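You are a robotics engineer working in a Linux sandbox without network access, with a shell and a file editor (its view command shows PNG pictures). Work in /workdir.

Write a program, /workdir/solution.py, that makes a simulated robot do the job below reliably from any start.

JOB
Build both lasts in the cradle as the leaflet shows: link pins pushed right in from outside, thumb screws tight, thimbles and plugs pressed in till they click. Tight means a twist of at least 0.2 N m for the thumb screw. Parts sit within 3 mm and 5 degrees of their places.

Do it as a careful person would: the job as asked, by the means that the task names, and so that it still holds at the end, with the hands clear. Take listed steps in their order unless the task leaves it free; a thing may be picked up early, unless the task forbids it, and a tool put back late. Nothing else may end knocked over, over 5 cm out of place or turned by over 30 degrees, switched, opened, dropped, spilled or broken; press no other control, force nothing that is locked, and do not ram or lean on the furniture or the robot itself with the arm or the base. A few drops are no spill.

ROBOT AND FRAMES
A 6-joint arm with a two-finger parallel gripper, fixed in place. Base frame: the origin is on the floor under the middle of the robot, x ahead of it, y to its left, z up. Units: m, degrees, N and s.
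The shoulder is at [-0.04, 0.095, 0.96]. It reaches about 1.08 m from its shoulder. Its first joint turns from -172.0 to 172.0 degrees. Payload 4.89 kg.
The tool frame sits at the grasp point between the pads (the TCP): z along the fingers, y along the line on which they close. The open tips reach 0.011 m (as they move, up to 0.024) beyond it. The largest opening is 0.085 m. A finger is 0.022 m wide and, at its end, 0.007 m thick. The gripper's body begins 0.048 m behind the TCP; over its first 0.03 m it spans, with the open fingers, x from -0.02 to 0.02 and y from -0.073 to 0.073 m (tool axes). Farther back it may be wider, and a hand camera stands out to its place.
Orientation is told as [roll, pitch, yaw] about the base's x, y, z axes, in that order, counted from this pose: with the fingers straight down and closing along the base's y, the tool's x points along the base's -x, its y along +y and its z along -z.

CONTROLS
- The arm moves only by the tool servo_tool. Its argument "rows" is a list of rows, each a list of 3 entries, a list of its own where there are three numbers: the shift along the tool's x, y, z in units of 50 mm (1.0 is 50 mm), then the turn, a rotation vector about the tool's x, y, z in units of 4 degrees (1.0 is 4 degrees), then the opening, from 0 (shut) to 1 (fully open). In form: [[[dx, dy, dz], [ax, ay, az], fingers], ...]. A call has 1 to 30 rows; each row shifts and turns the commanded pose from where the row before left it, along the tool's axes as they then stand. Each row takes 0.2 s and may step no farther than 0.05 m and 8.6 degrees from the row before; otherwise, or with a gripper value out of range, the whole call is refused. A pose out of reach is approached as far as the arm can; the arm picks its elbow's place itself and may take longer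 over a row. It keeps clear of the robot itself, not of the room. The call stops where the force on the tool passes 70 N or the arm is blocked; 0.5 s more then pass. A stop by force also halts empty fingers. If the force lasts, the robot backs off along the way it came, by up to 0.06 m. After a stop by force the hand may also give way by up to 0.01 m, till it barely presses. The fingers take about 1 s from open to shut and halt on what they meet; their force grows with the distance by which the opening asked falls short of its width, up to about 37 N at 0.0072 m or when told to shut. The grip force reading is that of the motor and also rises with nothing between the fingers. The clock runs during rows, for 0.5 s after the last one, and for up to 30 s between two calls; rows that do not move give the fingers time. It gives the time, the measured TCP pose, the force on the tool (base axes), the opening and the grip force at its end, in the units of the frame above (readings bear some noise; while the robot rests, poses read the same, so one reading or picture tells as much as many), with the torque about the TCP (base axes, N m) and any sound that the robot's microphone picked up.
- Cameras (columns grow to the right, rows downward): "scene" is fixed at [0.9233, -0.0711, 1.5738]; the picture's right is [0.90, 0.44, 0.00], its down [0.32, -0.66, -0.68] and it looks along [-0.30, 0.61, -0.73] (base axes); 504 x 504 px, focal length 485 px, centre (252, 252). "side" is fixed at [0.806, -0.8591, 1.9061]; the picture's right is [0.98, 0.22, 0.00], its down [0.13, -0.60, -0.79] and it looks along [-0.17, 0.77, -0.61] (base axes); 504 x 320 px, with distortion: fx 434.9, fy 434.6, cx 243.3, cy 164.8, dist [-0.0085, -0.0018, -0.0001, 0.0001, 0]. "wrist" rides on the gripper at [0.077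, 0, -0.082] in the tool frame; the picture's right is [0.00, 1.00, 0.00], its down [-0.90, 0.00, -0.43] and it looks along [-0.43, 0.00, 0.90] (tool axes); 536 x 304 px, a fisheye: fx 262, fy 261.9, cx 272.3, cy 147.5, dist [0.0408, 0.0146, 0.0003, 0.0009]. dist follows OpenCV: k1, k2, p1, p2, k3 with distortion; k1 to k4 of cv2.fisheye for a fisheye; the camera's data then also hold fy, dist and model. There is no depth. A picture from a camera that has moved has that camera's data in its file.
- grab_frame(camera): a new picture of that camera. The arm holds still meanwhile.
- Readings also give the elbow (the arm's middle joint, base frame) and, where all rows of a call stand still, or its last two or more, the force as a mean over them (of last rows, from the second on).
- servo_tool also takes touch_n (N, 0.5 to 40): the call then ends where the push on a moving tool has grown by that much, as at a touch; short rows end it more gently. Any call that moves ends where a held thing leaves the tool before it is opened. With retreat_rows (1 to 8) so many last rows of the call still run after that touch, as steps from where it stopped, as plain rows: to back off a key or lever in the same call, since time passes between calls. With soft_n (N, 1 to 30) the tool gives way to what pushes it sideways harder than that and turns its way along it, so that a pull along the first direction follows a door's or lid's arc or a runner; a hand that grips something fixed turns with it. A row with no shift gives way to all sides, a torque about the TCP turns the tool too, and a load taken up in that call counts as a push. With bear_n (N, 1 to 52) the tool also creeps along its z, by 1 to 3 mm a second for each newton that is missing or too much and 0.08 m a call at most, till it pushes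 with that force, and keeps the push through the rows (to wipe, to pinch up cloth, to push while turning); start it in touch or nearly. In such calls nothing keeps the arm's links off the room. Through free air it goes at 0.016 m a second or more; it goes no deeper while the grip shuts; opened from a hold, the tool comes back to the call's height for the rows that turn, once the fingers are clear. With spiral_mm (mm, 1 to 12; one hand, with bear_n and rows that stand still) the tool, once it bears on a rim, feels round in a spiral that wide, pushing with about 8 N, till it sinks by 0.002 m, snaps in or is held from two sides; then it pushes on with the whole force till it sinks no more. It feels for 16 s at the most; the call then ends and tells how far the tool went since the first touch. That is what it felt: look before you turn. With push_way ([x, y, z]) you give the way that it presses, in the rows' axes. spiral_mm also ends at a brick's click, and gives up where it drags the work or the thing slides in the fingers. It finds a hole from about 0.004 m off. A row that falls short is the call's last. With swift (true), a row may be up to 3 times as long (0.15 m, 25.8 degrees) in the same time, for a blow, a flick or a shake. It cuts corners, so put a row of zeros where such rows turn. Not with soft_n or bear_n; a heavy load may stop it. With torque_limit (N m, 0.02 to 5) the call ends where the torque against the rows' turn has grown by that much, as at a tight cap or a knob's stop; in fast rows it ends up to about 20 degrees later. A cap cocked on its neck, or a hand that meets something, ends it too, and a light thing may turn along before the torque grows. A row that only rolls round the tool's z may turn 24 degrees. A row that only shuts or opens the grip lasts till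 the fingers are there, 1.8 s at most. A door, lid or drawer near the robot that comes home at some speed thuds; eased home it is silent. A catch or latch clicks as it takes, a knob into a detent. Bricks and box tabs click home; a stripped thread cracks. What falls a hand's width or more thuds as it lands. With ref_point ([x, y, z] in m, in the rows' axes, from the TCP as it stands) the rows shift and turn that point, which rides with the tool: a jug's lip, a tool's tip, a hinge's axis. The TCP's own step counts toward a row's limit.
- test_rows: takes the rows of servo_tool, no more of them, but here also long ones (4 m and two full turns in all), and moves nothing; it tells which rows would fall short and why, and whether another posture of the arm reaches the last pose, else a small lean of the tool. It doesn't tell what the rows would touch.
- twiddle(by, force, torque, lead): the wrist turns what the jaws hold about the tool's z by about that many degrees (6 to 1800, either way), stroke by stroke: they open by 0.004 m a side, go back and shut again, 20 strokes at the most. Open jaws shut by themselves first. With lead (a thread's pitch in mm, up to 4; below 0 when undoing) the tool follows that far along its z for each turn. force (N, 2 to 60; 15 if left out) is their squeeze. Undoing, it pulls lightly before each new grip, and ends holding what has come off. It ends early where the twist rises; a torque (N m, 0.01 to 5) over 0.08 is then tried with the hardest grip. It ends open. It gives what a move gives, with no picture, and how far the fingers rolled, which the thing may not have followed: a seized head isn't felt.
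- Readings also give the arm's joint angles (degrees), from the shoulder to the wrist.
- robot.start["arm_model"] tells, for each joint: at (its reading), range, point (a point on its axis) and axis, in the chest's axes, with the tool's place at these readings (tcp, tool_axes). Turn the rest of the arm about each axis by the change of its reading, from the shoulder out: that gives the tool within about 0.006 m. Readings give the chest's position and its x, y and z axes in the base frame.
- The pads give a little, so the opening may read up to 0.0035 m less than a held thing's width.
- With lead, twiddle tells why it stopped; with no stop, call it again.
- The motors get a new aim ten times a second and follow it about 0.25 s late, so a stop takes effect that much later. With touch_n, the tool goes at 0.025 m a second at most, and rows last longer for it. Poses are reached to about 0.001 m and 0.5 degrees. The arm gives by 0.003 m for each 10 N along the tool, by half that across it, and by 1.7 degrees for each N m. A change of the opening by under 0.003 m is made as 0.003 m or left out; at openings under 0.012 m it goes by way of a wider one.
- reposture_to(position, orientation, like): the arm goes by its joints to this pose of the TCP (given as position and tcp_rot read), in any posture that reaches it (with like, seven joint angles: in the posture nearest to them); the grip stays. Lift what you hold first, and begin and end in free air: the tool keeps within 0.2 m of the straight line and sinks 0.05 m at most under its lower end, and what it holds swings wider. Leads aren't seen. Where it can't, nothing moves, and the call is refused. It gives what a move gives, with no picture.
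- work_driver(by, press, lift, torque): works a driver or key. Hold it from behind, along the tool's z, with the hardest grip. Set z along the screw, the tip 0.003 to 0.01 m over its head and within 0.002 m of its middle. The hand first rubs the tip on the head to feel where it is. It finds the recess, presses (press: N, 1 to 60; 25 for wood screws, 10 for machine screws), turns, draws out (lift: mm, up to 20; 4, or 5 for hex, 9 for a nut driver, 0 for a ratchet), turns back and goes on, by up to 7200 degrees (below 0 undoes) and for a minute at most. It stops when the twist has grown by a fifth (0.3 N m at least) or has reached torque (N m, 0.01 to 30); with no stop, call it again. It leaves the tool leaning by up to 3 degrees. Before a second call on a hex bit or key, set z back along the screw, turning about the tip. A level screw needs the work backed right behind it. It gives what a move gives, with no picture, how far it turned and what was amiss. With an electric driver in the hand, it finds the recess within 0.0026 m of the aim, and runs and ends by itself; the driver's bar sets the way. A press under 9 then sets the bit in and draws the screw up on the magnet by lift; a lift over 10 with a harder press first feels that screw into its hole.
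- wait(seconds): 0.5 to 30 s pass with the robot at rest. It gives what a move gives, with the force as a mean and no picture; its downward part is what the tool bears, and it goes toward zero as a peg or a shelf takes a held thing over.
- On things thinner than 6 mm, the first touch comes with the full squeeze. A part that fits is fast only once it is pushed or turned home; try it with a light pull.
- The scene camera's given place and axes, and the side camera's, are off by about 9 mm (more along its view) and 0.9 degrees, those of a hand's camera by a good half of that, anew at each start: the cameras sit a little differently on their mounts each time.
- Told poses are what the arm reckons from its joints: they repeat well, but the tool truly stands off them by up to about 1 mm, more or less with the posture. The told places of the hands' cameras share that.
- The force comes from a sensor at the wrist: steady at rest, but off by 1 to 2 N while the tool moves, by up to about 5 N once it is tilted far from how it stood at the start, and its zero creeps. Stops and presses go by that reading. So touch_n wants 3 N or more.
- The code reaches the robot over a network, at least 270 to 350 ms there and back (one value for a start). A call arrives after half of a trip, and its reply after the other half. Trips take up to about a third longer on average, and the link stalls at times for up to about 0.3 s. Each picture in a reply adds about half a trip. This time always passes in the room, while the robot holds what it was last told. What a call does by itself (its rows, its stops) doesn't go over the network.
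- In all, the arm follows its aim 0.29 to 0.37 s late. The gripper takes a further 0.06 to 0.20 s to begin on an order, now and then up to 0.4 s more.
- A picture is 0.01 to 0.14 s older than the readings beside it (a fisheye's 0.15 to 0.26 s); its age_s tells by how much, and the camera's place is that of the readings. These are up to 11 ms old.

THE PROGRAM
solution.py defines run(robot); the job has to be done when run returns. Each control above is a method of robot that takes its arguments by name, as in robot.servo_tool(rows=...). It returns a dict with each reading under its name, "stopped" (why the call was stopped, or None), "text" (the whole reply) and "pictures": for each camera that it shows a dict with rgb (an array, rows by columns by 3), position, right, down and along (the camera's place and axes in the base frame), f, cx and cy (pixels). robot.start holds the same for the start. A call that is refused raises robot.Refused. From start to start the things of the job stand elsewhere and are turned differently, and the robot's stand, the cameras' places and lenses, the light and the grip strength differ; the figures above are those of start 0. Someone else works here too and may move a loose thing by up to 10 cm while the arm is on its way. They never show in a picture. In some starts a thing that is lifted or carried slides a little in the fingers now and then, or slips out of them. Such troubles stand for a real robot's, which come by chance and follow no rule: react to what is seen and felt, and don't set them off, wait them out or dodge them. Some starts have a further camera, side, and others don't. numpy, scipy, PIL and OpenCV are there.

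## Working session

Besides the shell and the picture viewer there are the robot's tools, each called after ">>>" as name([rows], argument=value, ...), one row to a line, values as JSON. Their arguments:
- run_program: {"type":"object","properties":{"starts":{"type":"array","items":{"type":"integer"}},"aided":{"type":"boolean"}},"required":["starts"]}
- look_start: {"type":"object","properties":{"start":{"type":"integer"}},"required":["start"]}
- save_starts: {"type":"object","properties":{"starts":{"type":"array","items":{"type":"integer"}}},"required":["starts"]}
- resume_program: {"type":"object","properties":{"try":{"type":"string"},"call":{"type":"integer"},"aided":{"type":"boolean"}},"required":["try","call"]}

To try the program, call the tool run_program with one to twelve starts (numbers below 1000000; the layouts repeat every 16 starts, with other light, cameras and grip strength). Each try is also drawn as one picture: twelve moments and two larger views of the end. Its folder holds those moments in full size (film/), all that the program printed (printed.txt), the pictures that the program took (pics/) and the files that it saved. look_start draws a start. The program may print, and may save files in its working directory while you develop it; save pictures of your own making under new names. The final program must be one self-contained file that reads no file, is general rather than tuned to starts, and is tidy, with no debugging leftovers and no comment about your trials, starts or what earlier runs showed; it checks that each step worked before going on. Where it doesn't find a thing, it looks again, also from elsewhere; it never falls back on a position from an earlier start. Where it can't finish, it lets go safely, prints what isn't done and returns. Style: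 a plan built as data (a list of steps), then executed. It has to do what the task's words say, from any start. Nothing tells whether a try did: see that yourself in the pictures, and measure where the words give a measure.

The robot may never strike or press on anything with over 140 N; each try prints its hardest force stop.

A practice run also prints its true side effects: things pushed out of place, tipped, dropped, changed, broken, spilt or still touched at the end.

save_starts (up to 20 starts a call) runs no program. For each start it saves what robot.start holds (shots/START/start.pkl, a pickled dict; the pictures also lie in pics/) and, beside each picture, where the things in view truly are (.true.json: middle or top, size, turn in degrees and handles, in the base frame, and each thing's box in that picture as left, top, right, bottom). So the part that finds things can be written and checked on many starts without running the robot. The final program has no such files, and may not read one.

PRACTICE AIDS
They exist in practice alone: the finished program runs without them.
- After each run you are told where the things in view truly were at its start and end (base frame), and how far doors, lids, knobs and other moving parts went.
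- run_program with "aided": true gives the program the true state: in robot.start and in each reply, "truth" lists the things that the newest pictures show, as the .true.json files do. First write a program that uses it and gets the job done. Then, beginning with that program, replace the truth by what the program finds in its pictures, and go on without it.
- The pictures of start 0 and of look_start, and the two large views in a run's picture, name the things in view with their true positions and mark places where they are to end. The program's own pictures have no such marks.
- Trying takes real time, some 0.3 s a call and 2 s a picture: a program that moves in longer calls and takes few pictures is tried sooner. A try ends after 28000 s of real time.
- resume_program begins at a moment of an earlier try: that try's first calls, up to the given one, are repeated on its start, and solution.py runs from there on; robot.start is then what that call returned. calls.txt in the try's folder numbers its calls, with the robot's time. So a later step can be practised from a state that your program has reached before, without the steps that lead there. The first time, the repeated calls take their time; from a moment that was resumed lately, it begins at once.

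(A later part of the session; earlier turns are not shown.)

>>> run_program(starts=[0,2,3,4,5,6,7,8,9,10,12,13], aided=true)

```text
start 0: the program ran to its end; ended at 442 s after 198 calls; force stops 0; side effects: last link r is still touched; picture: runs/018_start0/film.png
truly, at the start (base frame, m): left forepart middle [0.4, 0.735, 0.768], turned 54.0 degrees; heel part middle [0.326, 0.596, 0.787], turned -124.0 degrees; cone block middle [0.487, 0.946, 0.763], turned 17.0 degrees; link plate middle [0.229, 0.708, 0.772], turned 46.0 degrees; link pin middle [0.155, 0.77, 0.774], turned -44.0 degrees; link pin middle [0.188, 0.738, 0.774], turned -44.0 degrees; right forepart middle [0.72, 0.463, 0.768], turned 48.0 degrees; heel part middle [0.393, 0.495, 0.787], turned -26.0 degrees; cone block middle [0.913, 0.476, 0.763], turned 29.0 degrees; link plate middle [0.807, 0.213, 0.772], turned 55.0 degrees; link pin middle [0.724, 0.263, 0.774], turned -35.0 degrees; link pin middle [0.761, 0.237, 0.774], turned -35.0 degrees; thumb screw middle [0.214, 0.827, 0.774], turned -44.0 degrees; steel thimble middle [0.247, 0.795, 0.764], turned -44.0 degrees; size plug middle [0.28, 0.763, 0.763], turned -44.0 degrees; thumb screw middle [0.774, 0.329, 0.774], turned -35.0 degrees
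truly, at the end (base frame, m): left forepart middle [0.562, 0.681, 0.776], turned 45.0 degrees; heel part middle [0.475, 0.596, 0.795], turned 45.0 degrees; cone block middle [0.487, 0.946, 0.763], turned 17.0 degrees; link plate middle [0.508, 0.629, 0.792], turned 45.0 degrees; link pin middle [0.155, 0.77, 0.774], turned -44.0 degrees; link pin middle [0.188, 0.738, 0.774], turned -44.0 degrees; right forepart middle [0.645, 0.598, 0.776], turned 45.0 degrees; heel part middle [0.559, 0.51, 0.795], turned 45.0 degrees; cone block middle [0.913, 0.476, 0.763], turned 29.0 degrees; link plate middle [0.591, 0.542, 0.822], turned 45.0 degrees; link pin middle [0.724, 0.263, 0.774], turned -35.0 degrees; link pin middle [0.761, 0.236, 0.774], turned -35.0 degrees; thumb screw middle [0.214, 0.827, 0.774], turned -44.0 degrees; thumb screw middle [0.774, 0.329, 0.774], turned -35.0 degrees; steel thimble middle [0.812, 0.301, 0.764], turned -35.0 degrees; size plug middle [0.848, 0.275, 0.763], turned -35.0 degrees
the link plate does not go in
                                             ~~~~~~~^^^^^^^
  File "solution.py", line 1160, in build_in
    self.put_in(seat)
    ~~~~~~~~~~~^^^^^^
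  File "solution.py", line 1062, in put_in
    raise Trouble(f"the {self.held.kind} does not go in")
<run_path>.Trouble: the link plate does not go in

start 2: the program ran to its end; ended at 1186 s after 419 calls; force stops 0; side effects: none; picture: runs/018_start2/film.png
truly, at the start (base frame, m): left forepart middle [0.522, 0.71, 0.768], turned 58.0 degrees; heel part middle [0.391, 0.596, 0.787], turned 43.0 degrees; cone block middle [0.496, 0.856, 0.763], turned 45.0 degrees; link plate middle [0.257, 0.643, 0.772], turned 43.0 degrees; link pin middle [0.186, 0.709, 0.774], turned -47.0 degrees; link pin middle [0.218, 0.675, 0.774], turned -47.0 degrees; right forepart middle [0.77, 0.374, 0.768], turned 38.0 degrees; heel part middle [0.395, 0.443, 0.787], turned 157.0 degrees; cone block middle [0.919, 0.336, 0.763], turned 56.0 degrees; link plate middle [0.822, 0.114, 0.772], turned 43.0 degrees; link pin middle [0.751, 0.181, 0.774], turned -47.0 degrees; link pin middle [0.782, 0.147, 0.774], turned -47.0 degrees; thumb screw middle [0.248, 0.762, 0.774], turned -47.0 degrees; steel thimble middle [0.28, 0.728, 0.764], turned -47.0 degrees; size plug middle [0.311, 0.695, 0.763], turned -47.0 degrees; thumb screw middle [0.813, 0.234, 0.774], turned -47.0 degrees
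truly, at the end (base frame, m): left forepart middle [0.598, 0.576, 0.776], turned 45.0 degrees; heel part middle [0.51, 0.489, 0.795], turned 46.0 degrees; cone block middle [0.554, 0.532, 0.82], turned 46.0 degrees; link plate middle [0.543, 0.523, 0.792], turned 46.0 degrees; link pin middle [0.548, 0.544, 0.783], turned -136.0 degrees; link pin middle [0.522, 0.517, 0.783], turned -133.0 degrees; right forepart middle [0.68, 0.492, 0.776], turned 46.0 degrees; heel part middle [0.594, 0.404, 0.795], turned 45.0 degrees; cone block middle [0.639, 0.446, 0.82], turned 46.0 degrees; link plate middle [0.628, 0.437, 0.792], turned 45.0 degrees; link pin middle [0.623, 0.417, 0.783], turned 46.0 degrees; link pin middle [0.65, 0.442, 0.783], turned 47.0 degrees; thumb screw middle [0.576, 0.556, 0.82], turned -66.0 degrees; steel thimble middle [0.5, 0.479, 0.831], turned -45.0 degrees; size plug middle [0.62, 0.595, 0.788], turned -45.0 degrees; thumb screw middle [0.661, 0.471, 0.82], turned -66.0 degrees
the right forepart is not where it was

start 3: the program ran to its end; ended at 1225 s after 439 calls; force stops 0; side effects: none; picture: runs/018_start3/film.png
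truly, at the start (base frame, m): left forepart middle [0.444, 0.772, 0.768], turned 51.0 degrees; heel part middle [0.368, 0.636, 0.787], turned 33.0 degrees; cone block middle [0.371, 0.842, 0.763], turned 52.0 degrees; link plate middle [0.216, 0.718, 0.772], turned 41.0 degrees; link pin middle [0.147, 0.786, 0.774], turned -49.0 degrees; link pin middle [0.177, 0.751, 0.774], turned -49.0 degrees; right forepart middle [0.719, 0.439, 0.768], turned 46.0 degrees; heel part middle [0.591, 0.336, 0.787], turned 154.0 degrees; cone block middle [0.891, 0.496, 0.763], turned 32.0 degrees; link plate middle [0.759, 0.174, 0.772], turned 65.0 degrees; link pin middle [0.668, 0.208, 0.774], turned -25.0 degrees; link pin middle [0.71, 0.189, 0.774], turned -25.0 degrees; thumb screw middle [0.21, 0.838, 0.774], turned -49.0 degrees; steel thimble middle [0.241, 0.803, 0.764], turned -49.0 degrees; size plug middle [0.271, 0.769, 0.763], turned -49.0 degrees; thumb screw middle [0.705, 0.282, 0.774], turned -25.0 degrees
truly, at the end (base frame, m): left forepart middle [0.527, 0.646, 0.776], turned 46.0 degrees; heel part middle [0.44, 0.559, 0.795], turned 45.0 degrees; cone block middle [0.484, 0.602, 0.82], turned 47.0 degrees; link plate middle [0.474, 0.593, 0.792], turned 46.0 degrees; link pin middle [0.477, 0.614, 0.783], turned -134.0 degrees; link pin middle [0.453, 0.588, 0.783], turned -135.0 degrees; right forepart middle [0.611, 0.564, 0.776], turned 46.0 degrees; heel part middle [0.526, 0.475, 0.795], turned 46.0 degrees; cone block middle [0.57, 0.518, 0.82], turned 47.0 degrees; link plate middle [0.559, 0.509, 0.792], turned 46.0 degrees; link pin middle [0.555, 0.489, 0.783], turned 46.0 degrees; link pin middle [0.581, 0.514, 0.783], turned 47.0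 degrees; thumb screw middle [0.506, 0.626, 0.82], turned -74.0 degrees; steel thimble middle [0.43, 0.549, 0.831], turned -45.0 degrees; size plug middle [0.549, 0.666, 0.788], turned -44.0 degrees; thumb screw middle [0.591, 0.542, 0.82], turned -75.0 degrees

start 4: the program ran to its end; ended at 1091 s after 383 calls; force stops 0; side effects: none; picture: runs/018_start4/film.png
truly, at the start (base frame, m): left forepart middle [0.399, 0.784, 0.768], turned 43.0 degrees; heel part middle [0.293, 0.684, 0.787], turned 54.0 degrees; cone block middle [0.3, 0.888, 0.763], turned 49.0 degrees; link plate middle [0.189, 0.723, 0.772], turned 40.0 degrees; link pin middle [0.122, 0.792, 0.774], turned -50.0 degrees; link pin middle [0.152, 0.757, 0.774], turned -50.0 degrees; right forepart middle [0.677, 0.496, 0.768], turned 36.0 degrees; heel part middle [0.387, 0.435, 0.787], turned -52.0 degrees; cone block middle [0.822, 0.443, 0.763], turned 72.0 degrees; link plate middle [0.675, 0.203, 0.772], turned 25.0 degrees; link pin middle [0.628, 0.288, 0.774], turned -65.0 degrees; link pin middle [0.647, 0.247, 0.774], turned -65.0 degrees; thumb screw middle [0.187, 0.843, 0.774], turned -50.0 degrees; steel thimble middle [0.217, 0.807, 0.764], turned -50.0 degrees; size plug middle [0.246, 0.772, 0.763], turned -50.0 degrees; thumb screw middle [0.704, 0.32, 0.774], turned -65.0 degrees
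truly, at the end (base frame, m): left forepart middle [0.491, 0.682, 0.776], turned 46.0 degrees; heel part middle [0.404, 0.595, 0.795], turned 45.0 degrees; cone block middle [0.449, 0.638, 0.82], turned 46.0 degrees; link plate middle [0.438, 0.629, 0.792], turned 46.0 degrees; link pin middle [0.442, 0.65, 0.783], turned -135.0 degrees; link pin middle [0.417, 0.623, 0.783], turned -134.0 degrees; right forepart middle [0.575, 0.598, 0.776], turned 46.0 degrees; heel part middle [0.488, 0.51, 0.795], turned 45.0 degrees; cone block middle [0.533, 0.553, 0.82], turned 46.0 degrees; link plate middle [0.523, 0.544, 0.792], turned 45.0 degrees; link pin middle [0.517, 0.523, 0.783], turned 45.0 degrees; link pin middle [0.545, 0.548, 0.783], turned 47.0 degrees; thumb screw middle [0.47, 0.661, 0.82], turned -69.0 degrees; steel thimble middle [0.394, 0.585, 0.831], turned -45.0 degrees; size plug middle [0.514, 0.702, 0.788], turned -45.0 degrees; thumb screw middle [0.555, 0.577, 0.82], turned -67.0 degrees
the right forepart is not where it was

start 5: the program ran to its end; ended at 682 s after 323 calls; force stops 0; side effects: last block r is still touched; picture: runs/018_start5/film.png
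truly, at the start (base frame, m): left forepart middle [0.416, 0.821, 0.768], turned 41.0 degrees; heel part middle [0.267, 0.7, 0.787], turned 69.0 degrees; cone block middle [0.3, 0.886, 0.763], turned 19.0 degrees; link plate middle [0.139, 0.748, 0.772], turned 38.0 degrees; link pin middle [0.075, 0.82, 0.774], turned -52.0 degrees; link pin middle [0.103, 0.784, 0.774], turned -52.0 degrees; right forepart middle [0.704, 0.505, 0.768], turned 51.0 degrees; heel part middle [0.485, 0.371, 0.787], turned 150.0 degrees; cone block middle [0.795, 0.389, 0.763], turned 57.0 degrees; link plate middle [0.657, 0.251, 0.772], turned 51.0 degrees; link pin middle [0.578, 0.306, 0.774], turned -39.0 degrees; link pin middle [0.614, 0.277, 0.774], turned -39.0 degrees; thumb screw middle [0.142, 0.868, 0.774], turned -52.0 degrees; steel thimble middle [0.17, 0.831, 0.764], turned -52.0 degrees; size plug middle [0.198, 0.795, 0.763], turned -52.0 degrees; thumb screw middle [0.631, 0.368, 0.774], turned -39.0 degrees
truly, at the end (base frame, m): left forepart middle [0.492, 0.681, 0.776], turned 45.0 degrees; heel part middle [0.405, 0.595, 0.795], turned 45.0 degrees; cone block middle [0.448, 0.638, 0.821], turned 46.0 degrees; link plate middle [0.438, 0.628, 0.792], turned 45.0 degrees; link pin middle [0.442, 0.65, 0.783], turned -136.0 degrees; link pin middle [0.419, 0.623, 0.783], turned -135.0 degrees; right forepart middle [0.575, 0.596, 0.787], turned 43.0 degrees; heel part middle [0.484, 0.508, 0.799], turned 43.0 degrees; cone block middle [0.527, 0.547, 0.835], turned 43.0 degrees; link plate middle [0.52, 0.542, 0.8], turned 43.0 degrees; link pin middle [0.514, 0.521, 0.79], turned 42.0 degrees; link pin middle [0.542, 0.546, 0.793], turned 43.0 degrees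; thumb screw middle [0.142, 0.868, 0.774], turned -52.0 degrees; steel thimble middle [0.17, 0.831, 0.764], turned -52.0 degrees; thumb screw middle [0.632, 0.368, 0.774], turned -39.0 degrees; steel thimble middle [0.668, 0.339, 0.764], turned -39.0 degrees
the cone block does not go in
                                             ~~~~~~~^^^^^^^
  File "solution.py", line 1160, in build_in
    self.put_in(seat)
    ~~~~~~~~~~~^^^^^^
  File "solution.py", line 1062, in put_in
    raise Trouble(f"the {self.held.kind} does not go in")
<run_path>.Trouble: the cone block does not go in

start 6: the program ran to its end; ended at 281 s after 113 calls; force stops 0; side effects: none; picture: runs/018_start6/film.png
truly, at the start (base frame, m): left forepart middle [0.219, 0.702, 0.768], turned 36.0 degrees; heel part middle [0.139, 0.576, 0.787], turned 135.0 degrees; cone block middle [0.374, 0.846, 0.763], turned 52.0 degrees; link plate middle [0.088, 0.714, 0.772], turned 49.0 degrees; link pin middle [0.01, 0.771, 0.774], turned -41.0 degrees; link pin middle [0.045, 0.741, 0.774], turned -41.0 degrees; right forepart middle [0.601, 0.484, 0.768], turned 45.0 degrees; heel part middle [0.474, 0.325, 0.787], turned 42.0 degrees; cone block middle [0.668, 0.391, 0.763], turned 37.0 degrees; link plate middle [0.579, 0.182, 0.772], turned 37.0 degrees; link pin middle [0.515, 0.255, 0.774], turned -53.0 degrees; link pin middle [0.543, 0.218, 0.774], turned -53.0 degrees; thumb screw middle [0.065, 0.832, 0.774], turned -41.0 degrees; steel thimble middle [0.101, 0.801, 0.764], turned -41.0 degrees; size plug middle [0.135, 0.772, 0.763], turned -41.0 degrees; thumb screw middle [0.582, 0.302, 0.774], turned -53.0 degrees
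truly, at the end (base frame, m): left forepart middle [0.387, 0.647, 0.776], turned 45.0 degrees; heel part middle [0.299, 0.56, 0.795], turned 46.0 degrees; cone block middle [0.374, 0.846, 0.763], turned 52.0 degrees; link plate middle [0.088, 0.714, 0.772], turned 49.0 degrees; link pin middle [0.01, 0.771, 0.774], turned -41.0 degrees; link pin middle [0.045, 0.741, 0.774], turned -41.0 degrees; right forepart middle [0.469, 0.563, 0.776], turned 45.0 degrees; heel part middle [0.589, 0.431, 0.787], turned 74.0 degrees; cone block middle [0.668, 0.391, 0.763], turned 37.0 degrees; link plate middle [0.579, 0.182, 0.772], turned 37.0 degrees; link pin middle [0.515, 0.255, 0.774], turned -53.0 degrees; link pin middle [0.543, 0.218, 0.774], turned -53.0 degrees; thumb screw middle [0.065, 0.832, 0.774], turned -41.0 degrees; steel thimble middle [0.101, 0.801, 0.764], turned -41.0 degrees; size plug middle [0.135, 0.772, 0.763], turned -41.0 degrees; thumb screw middle [0.582, 0.302, 0.774], turned -53.0 degrees
the fingers did not close on the heel part
the arm did not get to where it was sent (stopped in row 5: the held thing left the tool; the commanded pose is now the measured one)
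^^^^^^^^^^^^^^^^^^
  File "solution.py", line 779, in travel
    raise Trouble(f"the arm did not get to where it was sent ({self.hand.stopped})")
<run_path>.Trouble: the arm did not get to where it was sent (stopped in row 5: the held thing left the tool; the commanded pose is now the measured one)

start 7: the program ran to its end; ended at 1162 s after 404 calls; force stops 0; side effects: none; picture: runs/018_start7/film.png
truly, at the start (base frame, m): left forepart middle [0.444, 0.755, 0.768], turned 38.0 degrees; heel part middle [0.294, 0.588, 0.787], turned -119.0 degrees; cone block middle [0.361, 0.854, 0.763], turned 31.0 degrees; link plate middle [0.236, 0.7, 0.772], turned 67.0 degrees; link pin middle [0.144, 0.732, 0.774], turned -23.0 degrees; link pin middle [0.187, 0.714, 0.774], turned -23.0 degrees; right forepart middle [0.744, 0.475, 0.768], turned 51.0 degrees; heel part middle [0.374, 0.416, 0.787], turned 120.0 degrees; cone block middle [0.848, 0.418, 0.763], turned 35.0 degrees; link plate middle [0.683, 0.228, 0.772], turned 53.0 degrees; link pin middle [0.602, 0.28, 0.774], turned -37.0 degrees; link pin middle [0.639, 0.252, 0.774], turned -37.0 degrees; thumb screw middle [0.179, 0.806, 0.774], turned -23.0 degrees; steel thimble middle [0.222, 0.788, 0.764], turned -23.0 degrees; size plug middle [0.264, 0.77, 0.763], turned -23.0 degrees; thumb screw middle [0.653, 0.344, 0.774], turned -37.0 degrees
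truly, at the end (base frame, m): left forepart middle [0.528, 0.647, 0.776], turned 46.0 degrees; heel part middle [0.441, 0.56, 0.795], turned 45.0 degrees; cone block middle [0.485, 0.603, 0.82], turned 47.0 degrees; link plate middle [0.474, 0.594, 0.792], turned 46.0 degrees; link pin middle [0.479, 0.615, 0.783], turned -135.0 degrees; link pin middle [0.454, 0.589, 0.783], turned -135.0 degrees; right forepart middle [0.61, 0.564, 0.776], turned 46.0 degrees; heel part middle [0.524, 0.476, 0.795], turned 45.0 degrees; cone block middle [0.568, 0.519, 0.82], turned 47.0 degrees; link plate middle [0.559, 0.509, 0.792], turned 45.0 degrees; link pin middle [0.554, 0.487, 0.783], turned 45.0 degrees; link pin middle [0.58, 0.514, 0.783], turned 48.0 degrees; thumb screw middle [0.507, 0.627, 0.82], turned -67.0 degrees; steel thimble middle [0.431, 0.551, 0.831], turned -44.0 degrees; size plug middle [0.55, 0.667, 0.788], turned -45.0 degrees; thumb screw middle [0.591, 0.542, 0.82], turned -68.0 degrees
the left forepart is not where it was

start 8: the program ran to its end; ended at 326 s after 138 calls; force stops 0; side effects: none; picture: runs/018_start8/film.png
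truly, at the start (base frame, m): left forepart middle [0.455, 0.703, 0.768], turned 47.0 degrees; heel part middle [0.364, 0.591, 0.787], turned 39.0 degrees; cone block middle [0.396, 0.839, 0.763], turned 18.0 degrees; link plate middle [0.284, 0.677, 0.772], turned 59.0 degrees; link pin middle [0.197, 0.721, 0.774], turned -31.0 degrees; link pin middle [0.237, 0.697, 0.774], turned -31.0 degrees; right forepart middle [0.734, 0.418, 0.768], turned 49.0 degrees; heel part middle [0.615, 0.275, 0.787], turned 73.0 degrees; cone block middle [0.882, 0.421, 0.763], turned 37.0 degrees; link plate middle [0.773, 0.143, 0.772], turned 41.0 degrees; link pin middle [0.705, 0.212, 0.774], turned -49.0 degrees; link pin middle [0.735, 0.177, 0.774], turned -49.0 degrees; thumb screw middle [0.242, 0.79, 0.774], turned -31.0 degrees; steel thimble middle [0.282, 0.766, 0.764], turned -31.0 degrees; size plug middle [0.321, 0.743, 0.763], turned -31.0 degrees; thumb screw middle [0.769, 0.263, 0.774], turned -49.0 degrees
truly, at the end (base frame, m): left forepart middle [0.563, 0.611, 0.776], turned 45.0 degrees; heel part middle [0.475, 0.525, 0.795], turned 45.0 degrees; cone block middle [0.396, 0.839, 0.763], turned 18.0 degrees; link plate middle [0.509, 0.559, 0.792], turned 45.0 degrees; link pin middle [0.197, 0.721, 0.774], turned -31.0 degrees; link pin middle [0.237, 0.697, 0.774], turned -31.0 degrees; right forepart middle [0.646, 0.528, 0.776], turned 45.0 degrees; heel part middle [0.56, 0.441, 0.795], turned 46.0 degrees; cone block middle [0.882, 0.421, 0.763], turned 37.0 degrees; link plate middle [0.608, 0.43, 0.774], turned -40.0 degrees; link pin middle [0.705, 0.212, 0.774], turned -49.0 degrees; link pin middle [0.735, 0.177, 0.774], turned -49.0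 degrees; thumb screw middle [0.242, 0.79, 0.774], turned -31.0 degrees; steel thimble middle [0.282, 0.766, 0.764], turned -31.0 degrees; size plug middle [0.32, 0.743, 0.763], turned -31.0 degrees; thumb screw middle [0.769, 0.263, 0.774], turned -49.0 degrees
the right forepart is not where it was
the arm did not get to where it was sent (stopped in row 17: the held thing left the tool; the commanded pose is now the measured one)
^^^^^^^^^^^^^^^^^
  File "solution.py", line 779, in travel
    raise Trouble(f"the arm did not get to where it was sent ({self.hand.stopped})")
<run_path>.Trouble: the arm did not get to where it was sent (stopped in row 17: the held thing left the tool; the commanded pose is now the measured one)

start 9: the program ran to its end; ended at 1195 s after 441 calls; force stops 0; side effects: none; picture: runs/018_start9/film.png
truly, at the start (base frame, m): left forepart middle [0.444, 0.706, 0.768], turned 42.0 degrees; heel part middle [0.297, 0.554, 0.787], turned 27.0 degrees; cone block middle [0.355, 0.805, 0.763], turned 34.0 degrees; link plate middle [0.242, 0.625, 0.772], turned 53.0 degrees; link pin middle [0.161, 0.678, 0.774], turned -37.0 degrees; link pin middle [0.198, 0.65, 0.774], turned -37.0 degrees; right forepart middle [0.726, 0.408, 0.768], turned 47.0 degrees; heel part middle [0.623, 0.313, 0.787], turned -136.0 degrees; cone block middle [0.815, 0.293, 0.763], turned 72.0 degrees; link plate middle [0.716, 0.084, 0.772], turned 47.0 degrees; link pin middle [0.64, 0.144, 0.774], turned -43.0 degrees; link pin middle [0.674, 0.113, 0.774], turned -43.0 degrees; thumb screw middle [0.213, 0.742, 0.774], turned -37.0 degrees; steel thimble middle [0.25, 0.714, 0.764], turned -37.0 degrees; size plug middle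 [0.286, 0.687, 0.763], turned -37.0 degrees; thumb screw middle [0.698, 0.203, 0.774], turned -43.0 degrees
truly, at the end (base frame, m): left forepart middle [0.527, 0.575, 0.776], turned 45.0 degrees; heel part middle [0.438, 0.489, 0.795], turned 44.0 degrees; cone block middle [0.483, 0.531, 0.82], turned 45.0 degrees; link plate middle [0.473, 0.522, 0.792], turned 44.0 degrees; link pin middle [0.477, 0.543, 0.783], turned -135.0 degrees; link pin middle [0.452, 0.518, 0.783], turned -135.0 degrees; right forepart middle [0.61, 0.493, 0.776], turned 45.0 degrees; heel part middle [0.524, 0.405, 0.795], turned 45.0 degrees; cone block middle [0.569, 0.448, 0.82], turned 46.0 degrees; link plate middle [0.558, 0.438, 0.792], turned 45.0 degrees; link pin middle [0.553, 0.418, 0.783], turned 45.0 degrees; link pin middle [0.58, 0.443, 0.783], turned 46.0 degrees; thumb screw middle [0.506, 0.555, 0.82], turned -72.0 degrees; steel thimble middle [0.429, 0.48, 0.831], turned -47.0 degrees; size plug middle [0.549, 0.595, 0.788], turned -45.0 degrees; thumb screw middle [0.591, 0.471, 0.82], turned -66.0 degrees

start 10: the program ran to its end; ended at 220 s after 94 calls; force stops 0; side effects: none; picture: runs/018_start10/film.png
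truly, at the start (base frame, m): left forepart middle [0.479, 0.717, 0.768], turned 49.0 degrees; heel part middle [0.367, 0.607, 0.787], turned 48.0 degrees; cone block middle [0.374, 0.844, 0.763], turned 78.0 degrees; link plate middle [0.27, 0.661, 0.772], turned 57.0 degrees; link pin middle [0.185, 0.708, 0.774], turned -33.0 degrees; link pin middle [0.224, 0.683, 0.774], turned -33.0 degrees; right forepart middle [0.768, 0.474, 0.768], turned 44.0 degrees; heel part middle [0.625, 0.308, 0.787], turned -133.0 degrees; cone block middle [0.881, 0.416, 0.763], turned 43.0 degrees; link plate middle [0.751, 0.132, 0.772], turned 34.0 degrees; link pin middle [0.691, 0.208, 0.774], turned -56.0 degrees; link pin middle [0.717, 0.17, 0.774], turned -56.0 degrees; thumb screw middle [0.232, 0.775, 0.774], turned -33.0 degrees; steel thimble middle [0.271, 0.75, 0.764], turned -33.0 degrees; size plug middle [0.309, 0.726, 0.763], turned -33.0 degrees; thumb screw middle [0.76, 0.252, 0.774], turned -56.0 degrees
truly, at the end (base frame, m): left forepart middle [0.563, 0.611, 0.776], turned 45.0 degrees; heel part middle [0.475, 0.525, 0.795], turned 44.0 degrees; cone block middle [0.374, 0.844, 0.763], turned 78.0 degrees; link plate middle [0.27, 0.661, 0.772], turned 57.0 degrees; link pin middle [0.185, 0.708, 0.774], turned -33.0 degrees; link pin middle [0.224, 0.683, 0.774], turned -33.0 degrees; right forepart middle [0.646, 0.527, 0.776], turned 45.0 degrees; heel part middle [0.672, 0.277, 0.773], turned -159.0 degrees; cone block middle [0.881, 0.416, 0.763], turned 43.0 degrees; link plate middle [0.75, 0.132, 0.772], turned 35.0 degrees; link pin middle [0.691, 0.208, 0.774], turned -55.0 degrees; link pin middle [0.717, 0.17, 0.774], turned -56.0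 degrees; thumb screw middle [0.232, 0.775, 0.774], turned -33.0 degrees; steel thimble middle [0.271, 0.75, 0.764], turned -33.0 degrees; size plug middle [0.309, 0.726, 0.763], turned -33.0 degrees; thumb screw middle [0.761, 0.254, 0.775], turned -60.0 degrees
the arm did not get to where it was sent (stopped in row 20: the held thing left the tool; the commanded pose is now the measured one)
^^^^^^^^^^^^^^^^^
  File "solution.py", line 779, in travel
    raise Trouble(f"the arm did not get to where it was sent ({self.hand.stopped})")
<run_path>.Trouble: the arm did not get to where it was sent (stopped in row 20: the held thing left the tool; the commanded pose is now the measured one)

start 12: the program ran to its end; ended at 1091 s after 365 calls; force stops 0; side effects: none; picture: runs/018_start12/film.png
truly, at the start (base frame, m): left forepart middle [0.317, 0.45, 0.768], turned -41.0 degrees; heel part middle [0.367, 0.645, 0.787], turned 42.0 degrees; cone block middle [0.313, 0.856, 0.763], turned 42.0 degrees; link plate middle [0.192, 0.705, 0.772], turned 48.0 degrees; link pin middle [0.115, 0.765, 0.774], turned -42.0 degrees; link pin middle [0.149, 0.734, 0.774], turned -42.0 degrees; right forepart middle [0.696, 0.443, 0.768], turned 53.0 degrees; heel part middle [0.509, 0.292, 0.787], turned 41.0 degrees; cone block middle [0.781, 0.352, 0.763], turned 83.0 degrees; link plate middle [0.743, 0.122, 0.772], turned 55.0 degrees; link pin middle [0.66, 0.172, 0.774], turned -35.0 degrees; link pin middle [0.698, 0.145, 0.774], turned -35.0 degrees; thumb screw middle [0.172, 0.824, 0.774], turned -42.0 degrees; steel thimble middle [0.207, 0.793, 0.764], turned -42.0 degrees; size plug middle [0.24, 0.762, 0.763], turned -42.0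 degrees; thumb screw middle [0.709, 0.238, 0.774], turned -35.0 degrees
truly, at the end (base frame, m): left forepart middle [0.491, 0.61, 0.776], turned 46.0 degrees; heel part middle [0.403, 0.524, 0.795], turned 45.0 degrees; cone block middle [0.448, 0.567, 0.82], turned 46.0 degrees; link plate middle [0.437, 0.558, 0.792], turned 45.0 degrees; link pin middle [0.442, 0.578, 0.783], turned -135.0 degrees; link pin middle [0.417, 0.553, 0.783], turned -135.0 degrees; right forepart middle [0.575, 0.527, 0.776], turned 46.0 degrees; heel part middle [0.488, 0.44, 0.795], turned 45.0 degrees; cone block middle [0.533, 0.482, 0.82], turned 46.0 degrees; link plate middle [0.523, 0.473, 0.792], turned 45.0 degrees; link pin middle [0.518, 0.452, 0.783], turned 44.0 degrees; link pin middle [0.544, 0.477, 0.783], turned 47.0 degrees; thumb screw middle [0.47, 0.59, 0.82], turned -66.0 degrees; steel thimble middle [0.394, 0.515, 0.831], turned -46.0 degrees; size plug middle [0.514, 0.63, 0.788], turned -44.0 degrees; thumb screw middle [0.555, 0.506, 0.82], turned -65.0 degrees

start 13: the program ran to its end; ended at 1104 s after 358 calls; force stops 0; side effects: none; picture: runs/018_start13/film.png
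truly, at the start (base frame, m): left forepart middle [0.49, 0.691, 0.768], turned 45.0 degrees; heel part middle [0.358, 0.579, 0.787], turned 43.0 degrees; cone block middle [0.428, 0.796, 0.763], turned 57.0 degrees; link plate middle [0.262, 0.661, 0.772], turned 40.0 degrees; link pin middle [0.194, 0.73, 0.774], turned -50.0 degrees; link pin middle [0.224, 0.695, 0.774], turned -50.0 degrees; right forepart middle [0.798, 0.395, 0.768], turned 50.0 degrees; heel part middle [0.502, 0.351, 0.787], turned -49.0 degrees; cone block middle [0.898, 0.284, 0.763], turned 22.0 degrees; link plate middle [0.791, 0.084, 0.772], turned 32.0 degrees; link pin middle [0.734, 0.163, 0.774], turned -58.0 degrees; link pin middle [0.758, 0.124, 0.774], turned -58.0 degrees; thumb screw middle [0.258, 0.781, 0.774], turned -50.0 degrees; steel thimble middle [0.288, 0.745, 0.764], turned -50.0 degrees; size plug middle [0.318, 0.711, 0.763], turned -50.0 degrees; thumb screw middle [0.805, 0.204, 0.774], turned -58.0 degrees
truly, at the end (base frame, m): left forepart middle [0.599, 0.576, 0.776], turned 46.0 degrees; heel part middle [0.511, 0.489, 0.795], turned 45.0 degrees; cone block middle [0.555, 0.532, 0.82], turned 46.0 degrees; link plate middle [0.545, 0.523, 0.792], turned 46.0 degrees; link pin middle [0.549, 0.544, 0.783], turned -134.0 degrees; link pin middle [0.524, 0.518, 0.783], turned -135.0 degrees; right forepart middle [0.68, 0.492, 0.776], turned 47.0 degrees; heel part middle [0.595, 0.403, 0.795], turned 45.0 degrees; cone block middle [0.639, 0.446, 0.82], turned 47.0 degrees; link plate middle [0.63, 0.437, 0.792], turned 45.0 degrees; link pin middle [0.625, 0.416, 0.783], turned 45.0 degrees; link pin middle [0.651, 0.441, 0.783], turned 48.0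 degrees; thumb screw middle [0.578, 0.556, 0.82], turned -68.0 degrees; steel thimble middle [0.501, 0.479, 0.831], turned -45.0 degrees; size plug middle [0.621, 0.596, 0.788], turned -45.0 degrees; thumb screw middle [0.661, 0.47, 0.82], turned -76.0 degrees
```

```bash
cd /workdir; for s in 0 2 3 4 5 6 7 8 9 10 12 13; do echo "#### $s"; grep "STEP\|OFF\|SLID\|CHEAT\|TROUBLE\|thud" runs/018_start$s/log.txt | awk '/STEP/{h=$0;n=0;next} {if(h!=""){print h;h=""}; n++; if(n<=4)print}' | sed 's/  */ /g' | cut -c1-150; done
```

```text
#### 0
== STEP 9 [133] build_in ('link plate', -1, 'joint')
TROUBLE the link plate does not go in
#### 2
== STEP 3 [39] build_in ('right forepart', -1)
TROUBLE the right forepart is not where it was
== STEP 16 [222] build_in ('cone block', 1, 'joint')
 OFF cone block [238] in tool [3.7 2. 4.3] tilt 0 yaw 3 z [0.801, 0.846] o=40.3
 OFF cone block [239] in tool [3.9 2.4 3.4] tilt 2 yaw 3 z [0.799, 0.848] o=40.3
 OFF cone block [240] in tool [3.9 2.3 3.4] tilt 2 yaw 3 z [0.799, 0.848] o=40.3
 OFF cone block [241] in tool [4. 1.9 3.5] tilt 1 yaw 3 z [0.801, 0.849] o=40.3
== STEP 24 [360] build_in ('plug', -1, 'forepart')
 HELD plug [365] truth-belief in tool [-107.1 486. -22.7] tilt 0 SLID
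 OFF plug [366] in tool [-106.7 486. 1.7] tilt 0 yaw -88 z [0.777, 0.799] o=16.1
 OFF plug [367] in tool [ -3.9 112.6 21.4] tilt 0 yaw -91 z [0.777, 0.799] o=16.1
 HELD plug [368] truth-belief in tool [ -3.9 112.6 21.4] tilt 0 SLID
== STEP 28 [399] build_in ('thimble', -1, 'heel part')
 HELD thimble [404] truth-belief in tool [ 60.4 439.7 -64.7] tilt 0 SLID
 OFF thimble [405] in tool [ 60. 439.6 -40.3] tilt 0 yaw -88 z [0.813, 0.849] o=20.9
 OFF thimble [406] in tool [ -1.1 119.5 41.6] tilt 0 yaw -90 z [0.813, 0.849] o=20.9
 HELD thimble [407] truth-belief in tool [ -1.1 119.5 41.6] tilt 0 SLID
#### 3
== STEP 10 [131] build_in ('link pin', 1, 'forepart')
 OFF link pin [138] in tool [0.3 0.1 2.5] tilt 87 yaw -90 z [0.772, 0.791] o=13.3
 CHEAT link pin
== STEP 16 [218] build_in ('cone block', 1, 'joint')
 OFF cone block [244] in tool [ 5.6 -0.3 1.7] tilt 0 yaw 1 z [0.808, 0.853] o=40.7
 OFF cone block [245] in tool [4.7 0.2 1.5] tilt 1 yaw 1 z [0.807, 0.855] o=40.7
 OFF cone block [246] in tool [4.7 0.1 1.7] tilt 1 yaw 1 z [0.807, 0.855] o=40.7
 OFF cone block [247] in tool [ 5.4 -0.4 1.3] tilt 1 yaw 1 z [0.809, 0.855] o=40.7
== STEP 24 [376] build_in ('plug', -1, 'forepart')
 HELD plug [381] truth-belief in tool [-283.4 394. -23.8] tilt 0 SLID
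 OFF plug [382] in tool [-283.4 393.6 0.4] tilt 0 yaw -109 z [0.777, 0.799] o=16.0
 OFF plug [383] in tool [ -0.3 113.1 22.4] tilt 0 yaw -90 z [0.777, 0.799] o=16.0
 HELD plug [384] truth-belief in tool [ -0.3 113.1 22.4] tilt 0 SLID
== STEP 26 [397] build_in ('thimble', 1, 'heel part')
 OFF thimble [404] in tool [-0. -0.1 2.2] tilt 2 yaw -90 z [0.851, 0.888] o=20.9
 CHEAT thimble
== STEP 28 [417] build_in ('thimble', -1, 'heel part')
 HELD thimble [422] truth-belief in tool [-129.3 408.9 -63.9] tilt 0 SLID
 OFF thimble [423] in tool [-129.3 408.6 -39. ] tilt 0 yaw -111 z [0.813, 0.849] o=20.9
 OFF thimble [424] in tool [ 1.6 118.6 40.7] tilt 0 yaw -91 z [0.813, 0.849] o=20.9
 HELD thimble [425] truth-belief in tool [ 1.6 118.6 40.7] tilt 0 SLID
#### 4
== STEP 3 [39] build_in ('right forepart', -1)
TROUBLE the right forepart is not where it was
== STEP 24 [325] build_in ('plug', -1, 'forepart')
 HELD plug [331] truth-belief in tool [ 13. 519.3 -21.7] tilt 0 SLID
 OFF plug [332] in tool [ 12.6 519.1 2.7] tilt 0 yaw -70 z [0.777, 0.799] o=16.1
 OFF plug [333] in tool [ -1.4 114.1 23.4] tilt 0 yaw -90 z [0.777, 0.799] o=16.1
 HELD plug [334] truth-belief in tool [ -1.4 114.1 23.4] tilt 0 SLID
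== STEP 28 [363] build_in ('thimble', -1, 'heel part')
 HELD thimble [368] truth-belief in tool [171.9 418.3 -65.4] tilt 0 SLID
 OFF thimble [369] in tool [171.6 418.4 -41.1] tilt 0 yaw -70 z [0.813, 0.849] o=20.8
 OFF thimble [370] in tool [ -1. 120.1 41. ] tilt 0 yaw -91 z [0.813, 0.849] o=20.8
 HELD thimble [371] truth-belief in tool [ -1. 120.1 41. ] tilt 0 SLID
#### 5
== STEP 17 [229] build_in ('cone block', -1, 'joint')
 OFF cone block [242] in tool [ 5.3 -1.6 3.2] tilt 0 yaw -2 z [0.801, 0.846] o=40.8
 OFF cone block [243] in tool [ 5.2 -1.3 3.6] tilt 1 yaw -2 z [0.802, 0.849] o=40.8
 OFF cone block [244] in tool [ 5.3 -1.4 3.6] tilt 1 yaw -2 z [0.801, 0.849] o=40.8
 OFF cone block [245] in tool [ 4.9 -2.1 3.8] tilt 2 yaw -1 z [0.802, 0.85] o=40.8
#### 6
== STEP 6 [81] build_in ('heel part', -1, 'forepart')
TROUBLE the fingers did not close on the heel part
== STEP 6 [106] build_in ('heel part', -1, 'forepart')
 OFF heel part [113] in tool [-67.3 -42.7 130.6] tilt 0 yaw 29 z [0.74, 0.835] o=26.0
TROUBLE the arm did not get to where it was sent (stopped in row 5: the held thing left the tool; the commanded pose is now the measured one)
#### 7
== STEP 2 [24] build_in ('left forepart', 1)
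TROUBLE the left forepart is not where it was
== STEP 16 [235] build_in ('cone block', 1, 'joint')
 OFF cone block [242] in tool [-0.1 0.5 3.8] tilt 0 yaw -0 z [0.846, 0.892] o=39.7
 HELD cone block [243] truth-belief in tool [-0.1 0.5 3.8] tilt 0 SLID
== STEP 20 [291] build_in ('thumb screw', -1, 'forepart')
 OFF thumb screw [302] in tool [-0.2 1.8 -1.3] tilt 1 yaw -91 z [0.818, 0.875] o=25.6
== STEP 24 [338] build_in ('plug', -1, 'forepart')
 HELD plug [343] truth-belief in tool [-196.9 368.3 -25.6] tilt 0 SLID
 OFF plug [344] in tool [-196.8 368.1 -1.2] tilt 0 yaw -98 z [0.777, 0.799] o=16.0
 OFF plug [345] in tool [ -0.2 114.1 20.5] tilt 0 yaw -90 z [0.777, 0.799] o=16.0
 HELD plug [346] truth-belief in tool [ -0.2 114.1 20.5] tilt 0 SLID
== STEP 28 [384] build_in ('thimble', -1, 'heel part')
 HELD thimble [389] truth-belief in tool [-34.6 349. -67.1] tilt 0 SLID
 OFF thimble [390] in tool [-34.6 348.9 -42.2] tilt 0 yaw -97 z [0.813, 0.849] o=20.8
 OFF thimble [391] in tool [ -1.8 120.4 39.8] tilt 0 yaw -90 z [0.813, 0.849] o=20.8
 HELD thimble [392] truth-belief in tool [ -1.8 120.4 39.8] tilt 0 SLID
#### 8
== STEP 3 [39] build_in ('right forepart', -1)
TROUBLE the right forepart is not where it was
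== STEP 9 [131] build_in ('link plate', -1, 'joint')
 [138] 325s servo 20 p=[593.6, 474.8, 917.2] r=[-0.1, 0.3, 45.0] F=[0.4, 0.3, -0.3] M=[-0.03, 0.09, 0.01] o=0.0 g=32.6 heard: thud / stopped in row 17
 OFF link plate [138] in tool [ 21.2 -41.6 111.6] tilt 90 yaw -85 z [0.748, 0.8] o=0.0
TROUBLE the arm did not get to where it was sent (stopped in row 17: the held thing left the tool; the commanded pose is now the measured one)
#### 9
== STEP 16 [222] build_in ('cone block', 1, 'joint')
 OFF cone block [235] in tool [ 2.9 -0.3 4.9] tilt 0 yaw 0 z [0.801, 0.846] o=40.3
 OFF cone block [236] in tool [ 3.5 -0.8 4.1] tilt 4 yaw -0 z [0.798, 0.85] o=40.3
 OFF cone block [237] in tool [ 3.5 -0.8 4.1] tilt 4 yaw -0 z [0.798, 0.85] o=40.3
 OFF cone block [238] in tool [ 3.1 -0.9 4.4] tilt 3 yaw -0 z [0.799, 0.85] o=40.3
== STEP 24 [382] build_in ('plug', -1, 'forepart')
 HELD plug [387] truth-belief in tool [-190.4 467.8 -24.4] tilt 0 SLID
 OFF plug [388] in tool [-190.6 467.2 0.9] tilt 0 yaw -93 z [0.777, 0.799] o=16.0
 OFF plug [389] in tool [ 1.3 114.8 20.9] tilt 0 yaw -91 z [0.777, 0.799] o=16.0
 HELD plug [390] truth-belief in tool [ 1.3 114.8 20.9] tilt 0 SLID
== STEP 28 [419] build_in ('thimble', -1, 'heel part')
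 HELD thimble [425] truth-belief in tool [-24.4 433.4 -65.2] tilt 0 SLID
 OFF thimble [426] in tool [-24.2 433.7 -40.8] tilt 0 yaw -95 z [0.813, 0.849] o=20.9
 OFF thimble [427] in tool [ 0.1 120.7 40.7] tilt 0 yaw -92 z [0.813, 0.849] o=20.9
 HELD thimble [428] truth-belief in tool [ 0.1 120.7 40.7] tilt 0 SLID
#### 10
== STEP 4 [56] build_in ('heel part', 1, 'forepart')
 OFF heel part [69] in tool [-2.6 -1.7 4.7] tilt 0 yaw -3 z [0.751, 0.846] o=54.0
 OFF heel part [70] in tool [-2.6 -1.6 4.7] tilt 3 yaw -3 z [0.748, 0.848] o=53.5
 OFF heel part [71] in tool [-2. -1.6 5.1] tilt 1 yaw -3 z [0.748, 0.844] o=53.5
 HELD heel part [72] truth-belief in tool [-1.3 -0.9 5.1] tilt 1 SLID
== STEP 6 [86] build_in ('heel part', -1, 'forepart')
 [94] 219s servo 30 p=[580.5, 389.9, 922.0] r=[0.0, -0.2, -19.4] F=[0.0, -0.3, -0.1] M=[0.04, -0.01, 0.0] o=12.0 g=1.6 heard: thud / stopped in row 20
 OFF heel part [94] in tool [-117.8 -79. 144.2] tilt 117 yaw -138 z [0.727, 0.821] o=12.0
TROUBLE the arm did not get to where it was sent (stopped in row 20: the held thing left the tool; the commanded pose is now the measured one)
#### 12
== STEP 24 [306] build_in ('plug', -1, 'forepart')
 HELD plug [312] truth-belief in tool [-209.3 477.5 -25.8] tilt 0 SLID
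 OFF plug [313] in tool [-209.2 477.3 -1.2] tilt 0 yaw -99 z [0.777, 0.799] o=15.9
 OFF plug [314] in tool [ -2.3 112.8 22.6] tilt 0 yaw -90 z [0.777, 0.799] o=15.9
 HELD plug [315] truth-belief in tool [ -2.3 112.8 22.6] tilt 0 SLID
== STEP 28 [345] build_in ('thimble', -1, 'heel part')
 HELD thimble [350] truth-belief in tool [-47.6 464. -67.8] tilt 0 SLID
 OFF thimble [351] in tool [-48. 463.8 -43.7] tilt 0 yaw -101 z [0.813, 0.849] o=20.8
 OFF thimble [352] in tool [ -0.7 120.5 39.7] tilt 0 yaw -91 z [0.813, 0.849] o=20.8
 HELD thimble [353] truth-belief in tool [ -0.7 120.5 39.7] tilt 0 SLID
#### 13
== STEP 24 [298] build_in ('plug', -1, 'forepart')
 HELD plug [303] truth-belief in tool [-54.1 522.7 -25.4] tilt 0 SLID
 OFF plug [304] in tool [-54.1 522.5 -0.6] tilt 0 yaw -77 z [0.777, 0.799] o=16.0
 OFF plug [305] in tool [ -4.2 112.5 22.1] tilt 0 yaw -92 z [0.777, 0.799] o=16.0
 HELD plug [306] truth-belief in tool [ -4.2 112.5 22.1] tilt 0 SLID
== STEP 28 [337] build_in ('thimble', -1, 'heel part')
 HELD thimble [343] truth-belief in tool [112.4 441.4 -64.3] tilt 0 SLID
 OFF thimble [344] in tool [112. 441. -39.6] tilt 0 yaw -77 z [0.813, 0.849] o=20.8
 OFF thimble [345] in tool [ 0.2 119. 41.6] tilt 0 yaw -90 z [0.813, 0.849] o=20.8
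 HELD thimble [346] truth-belief in tool [ 0.2 119. 41.6] tilt 0 SLID
```

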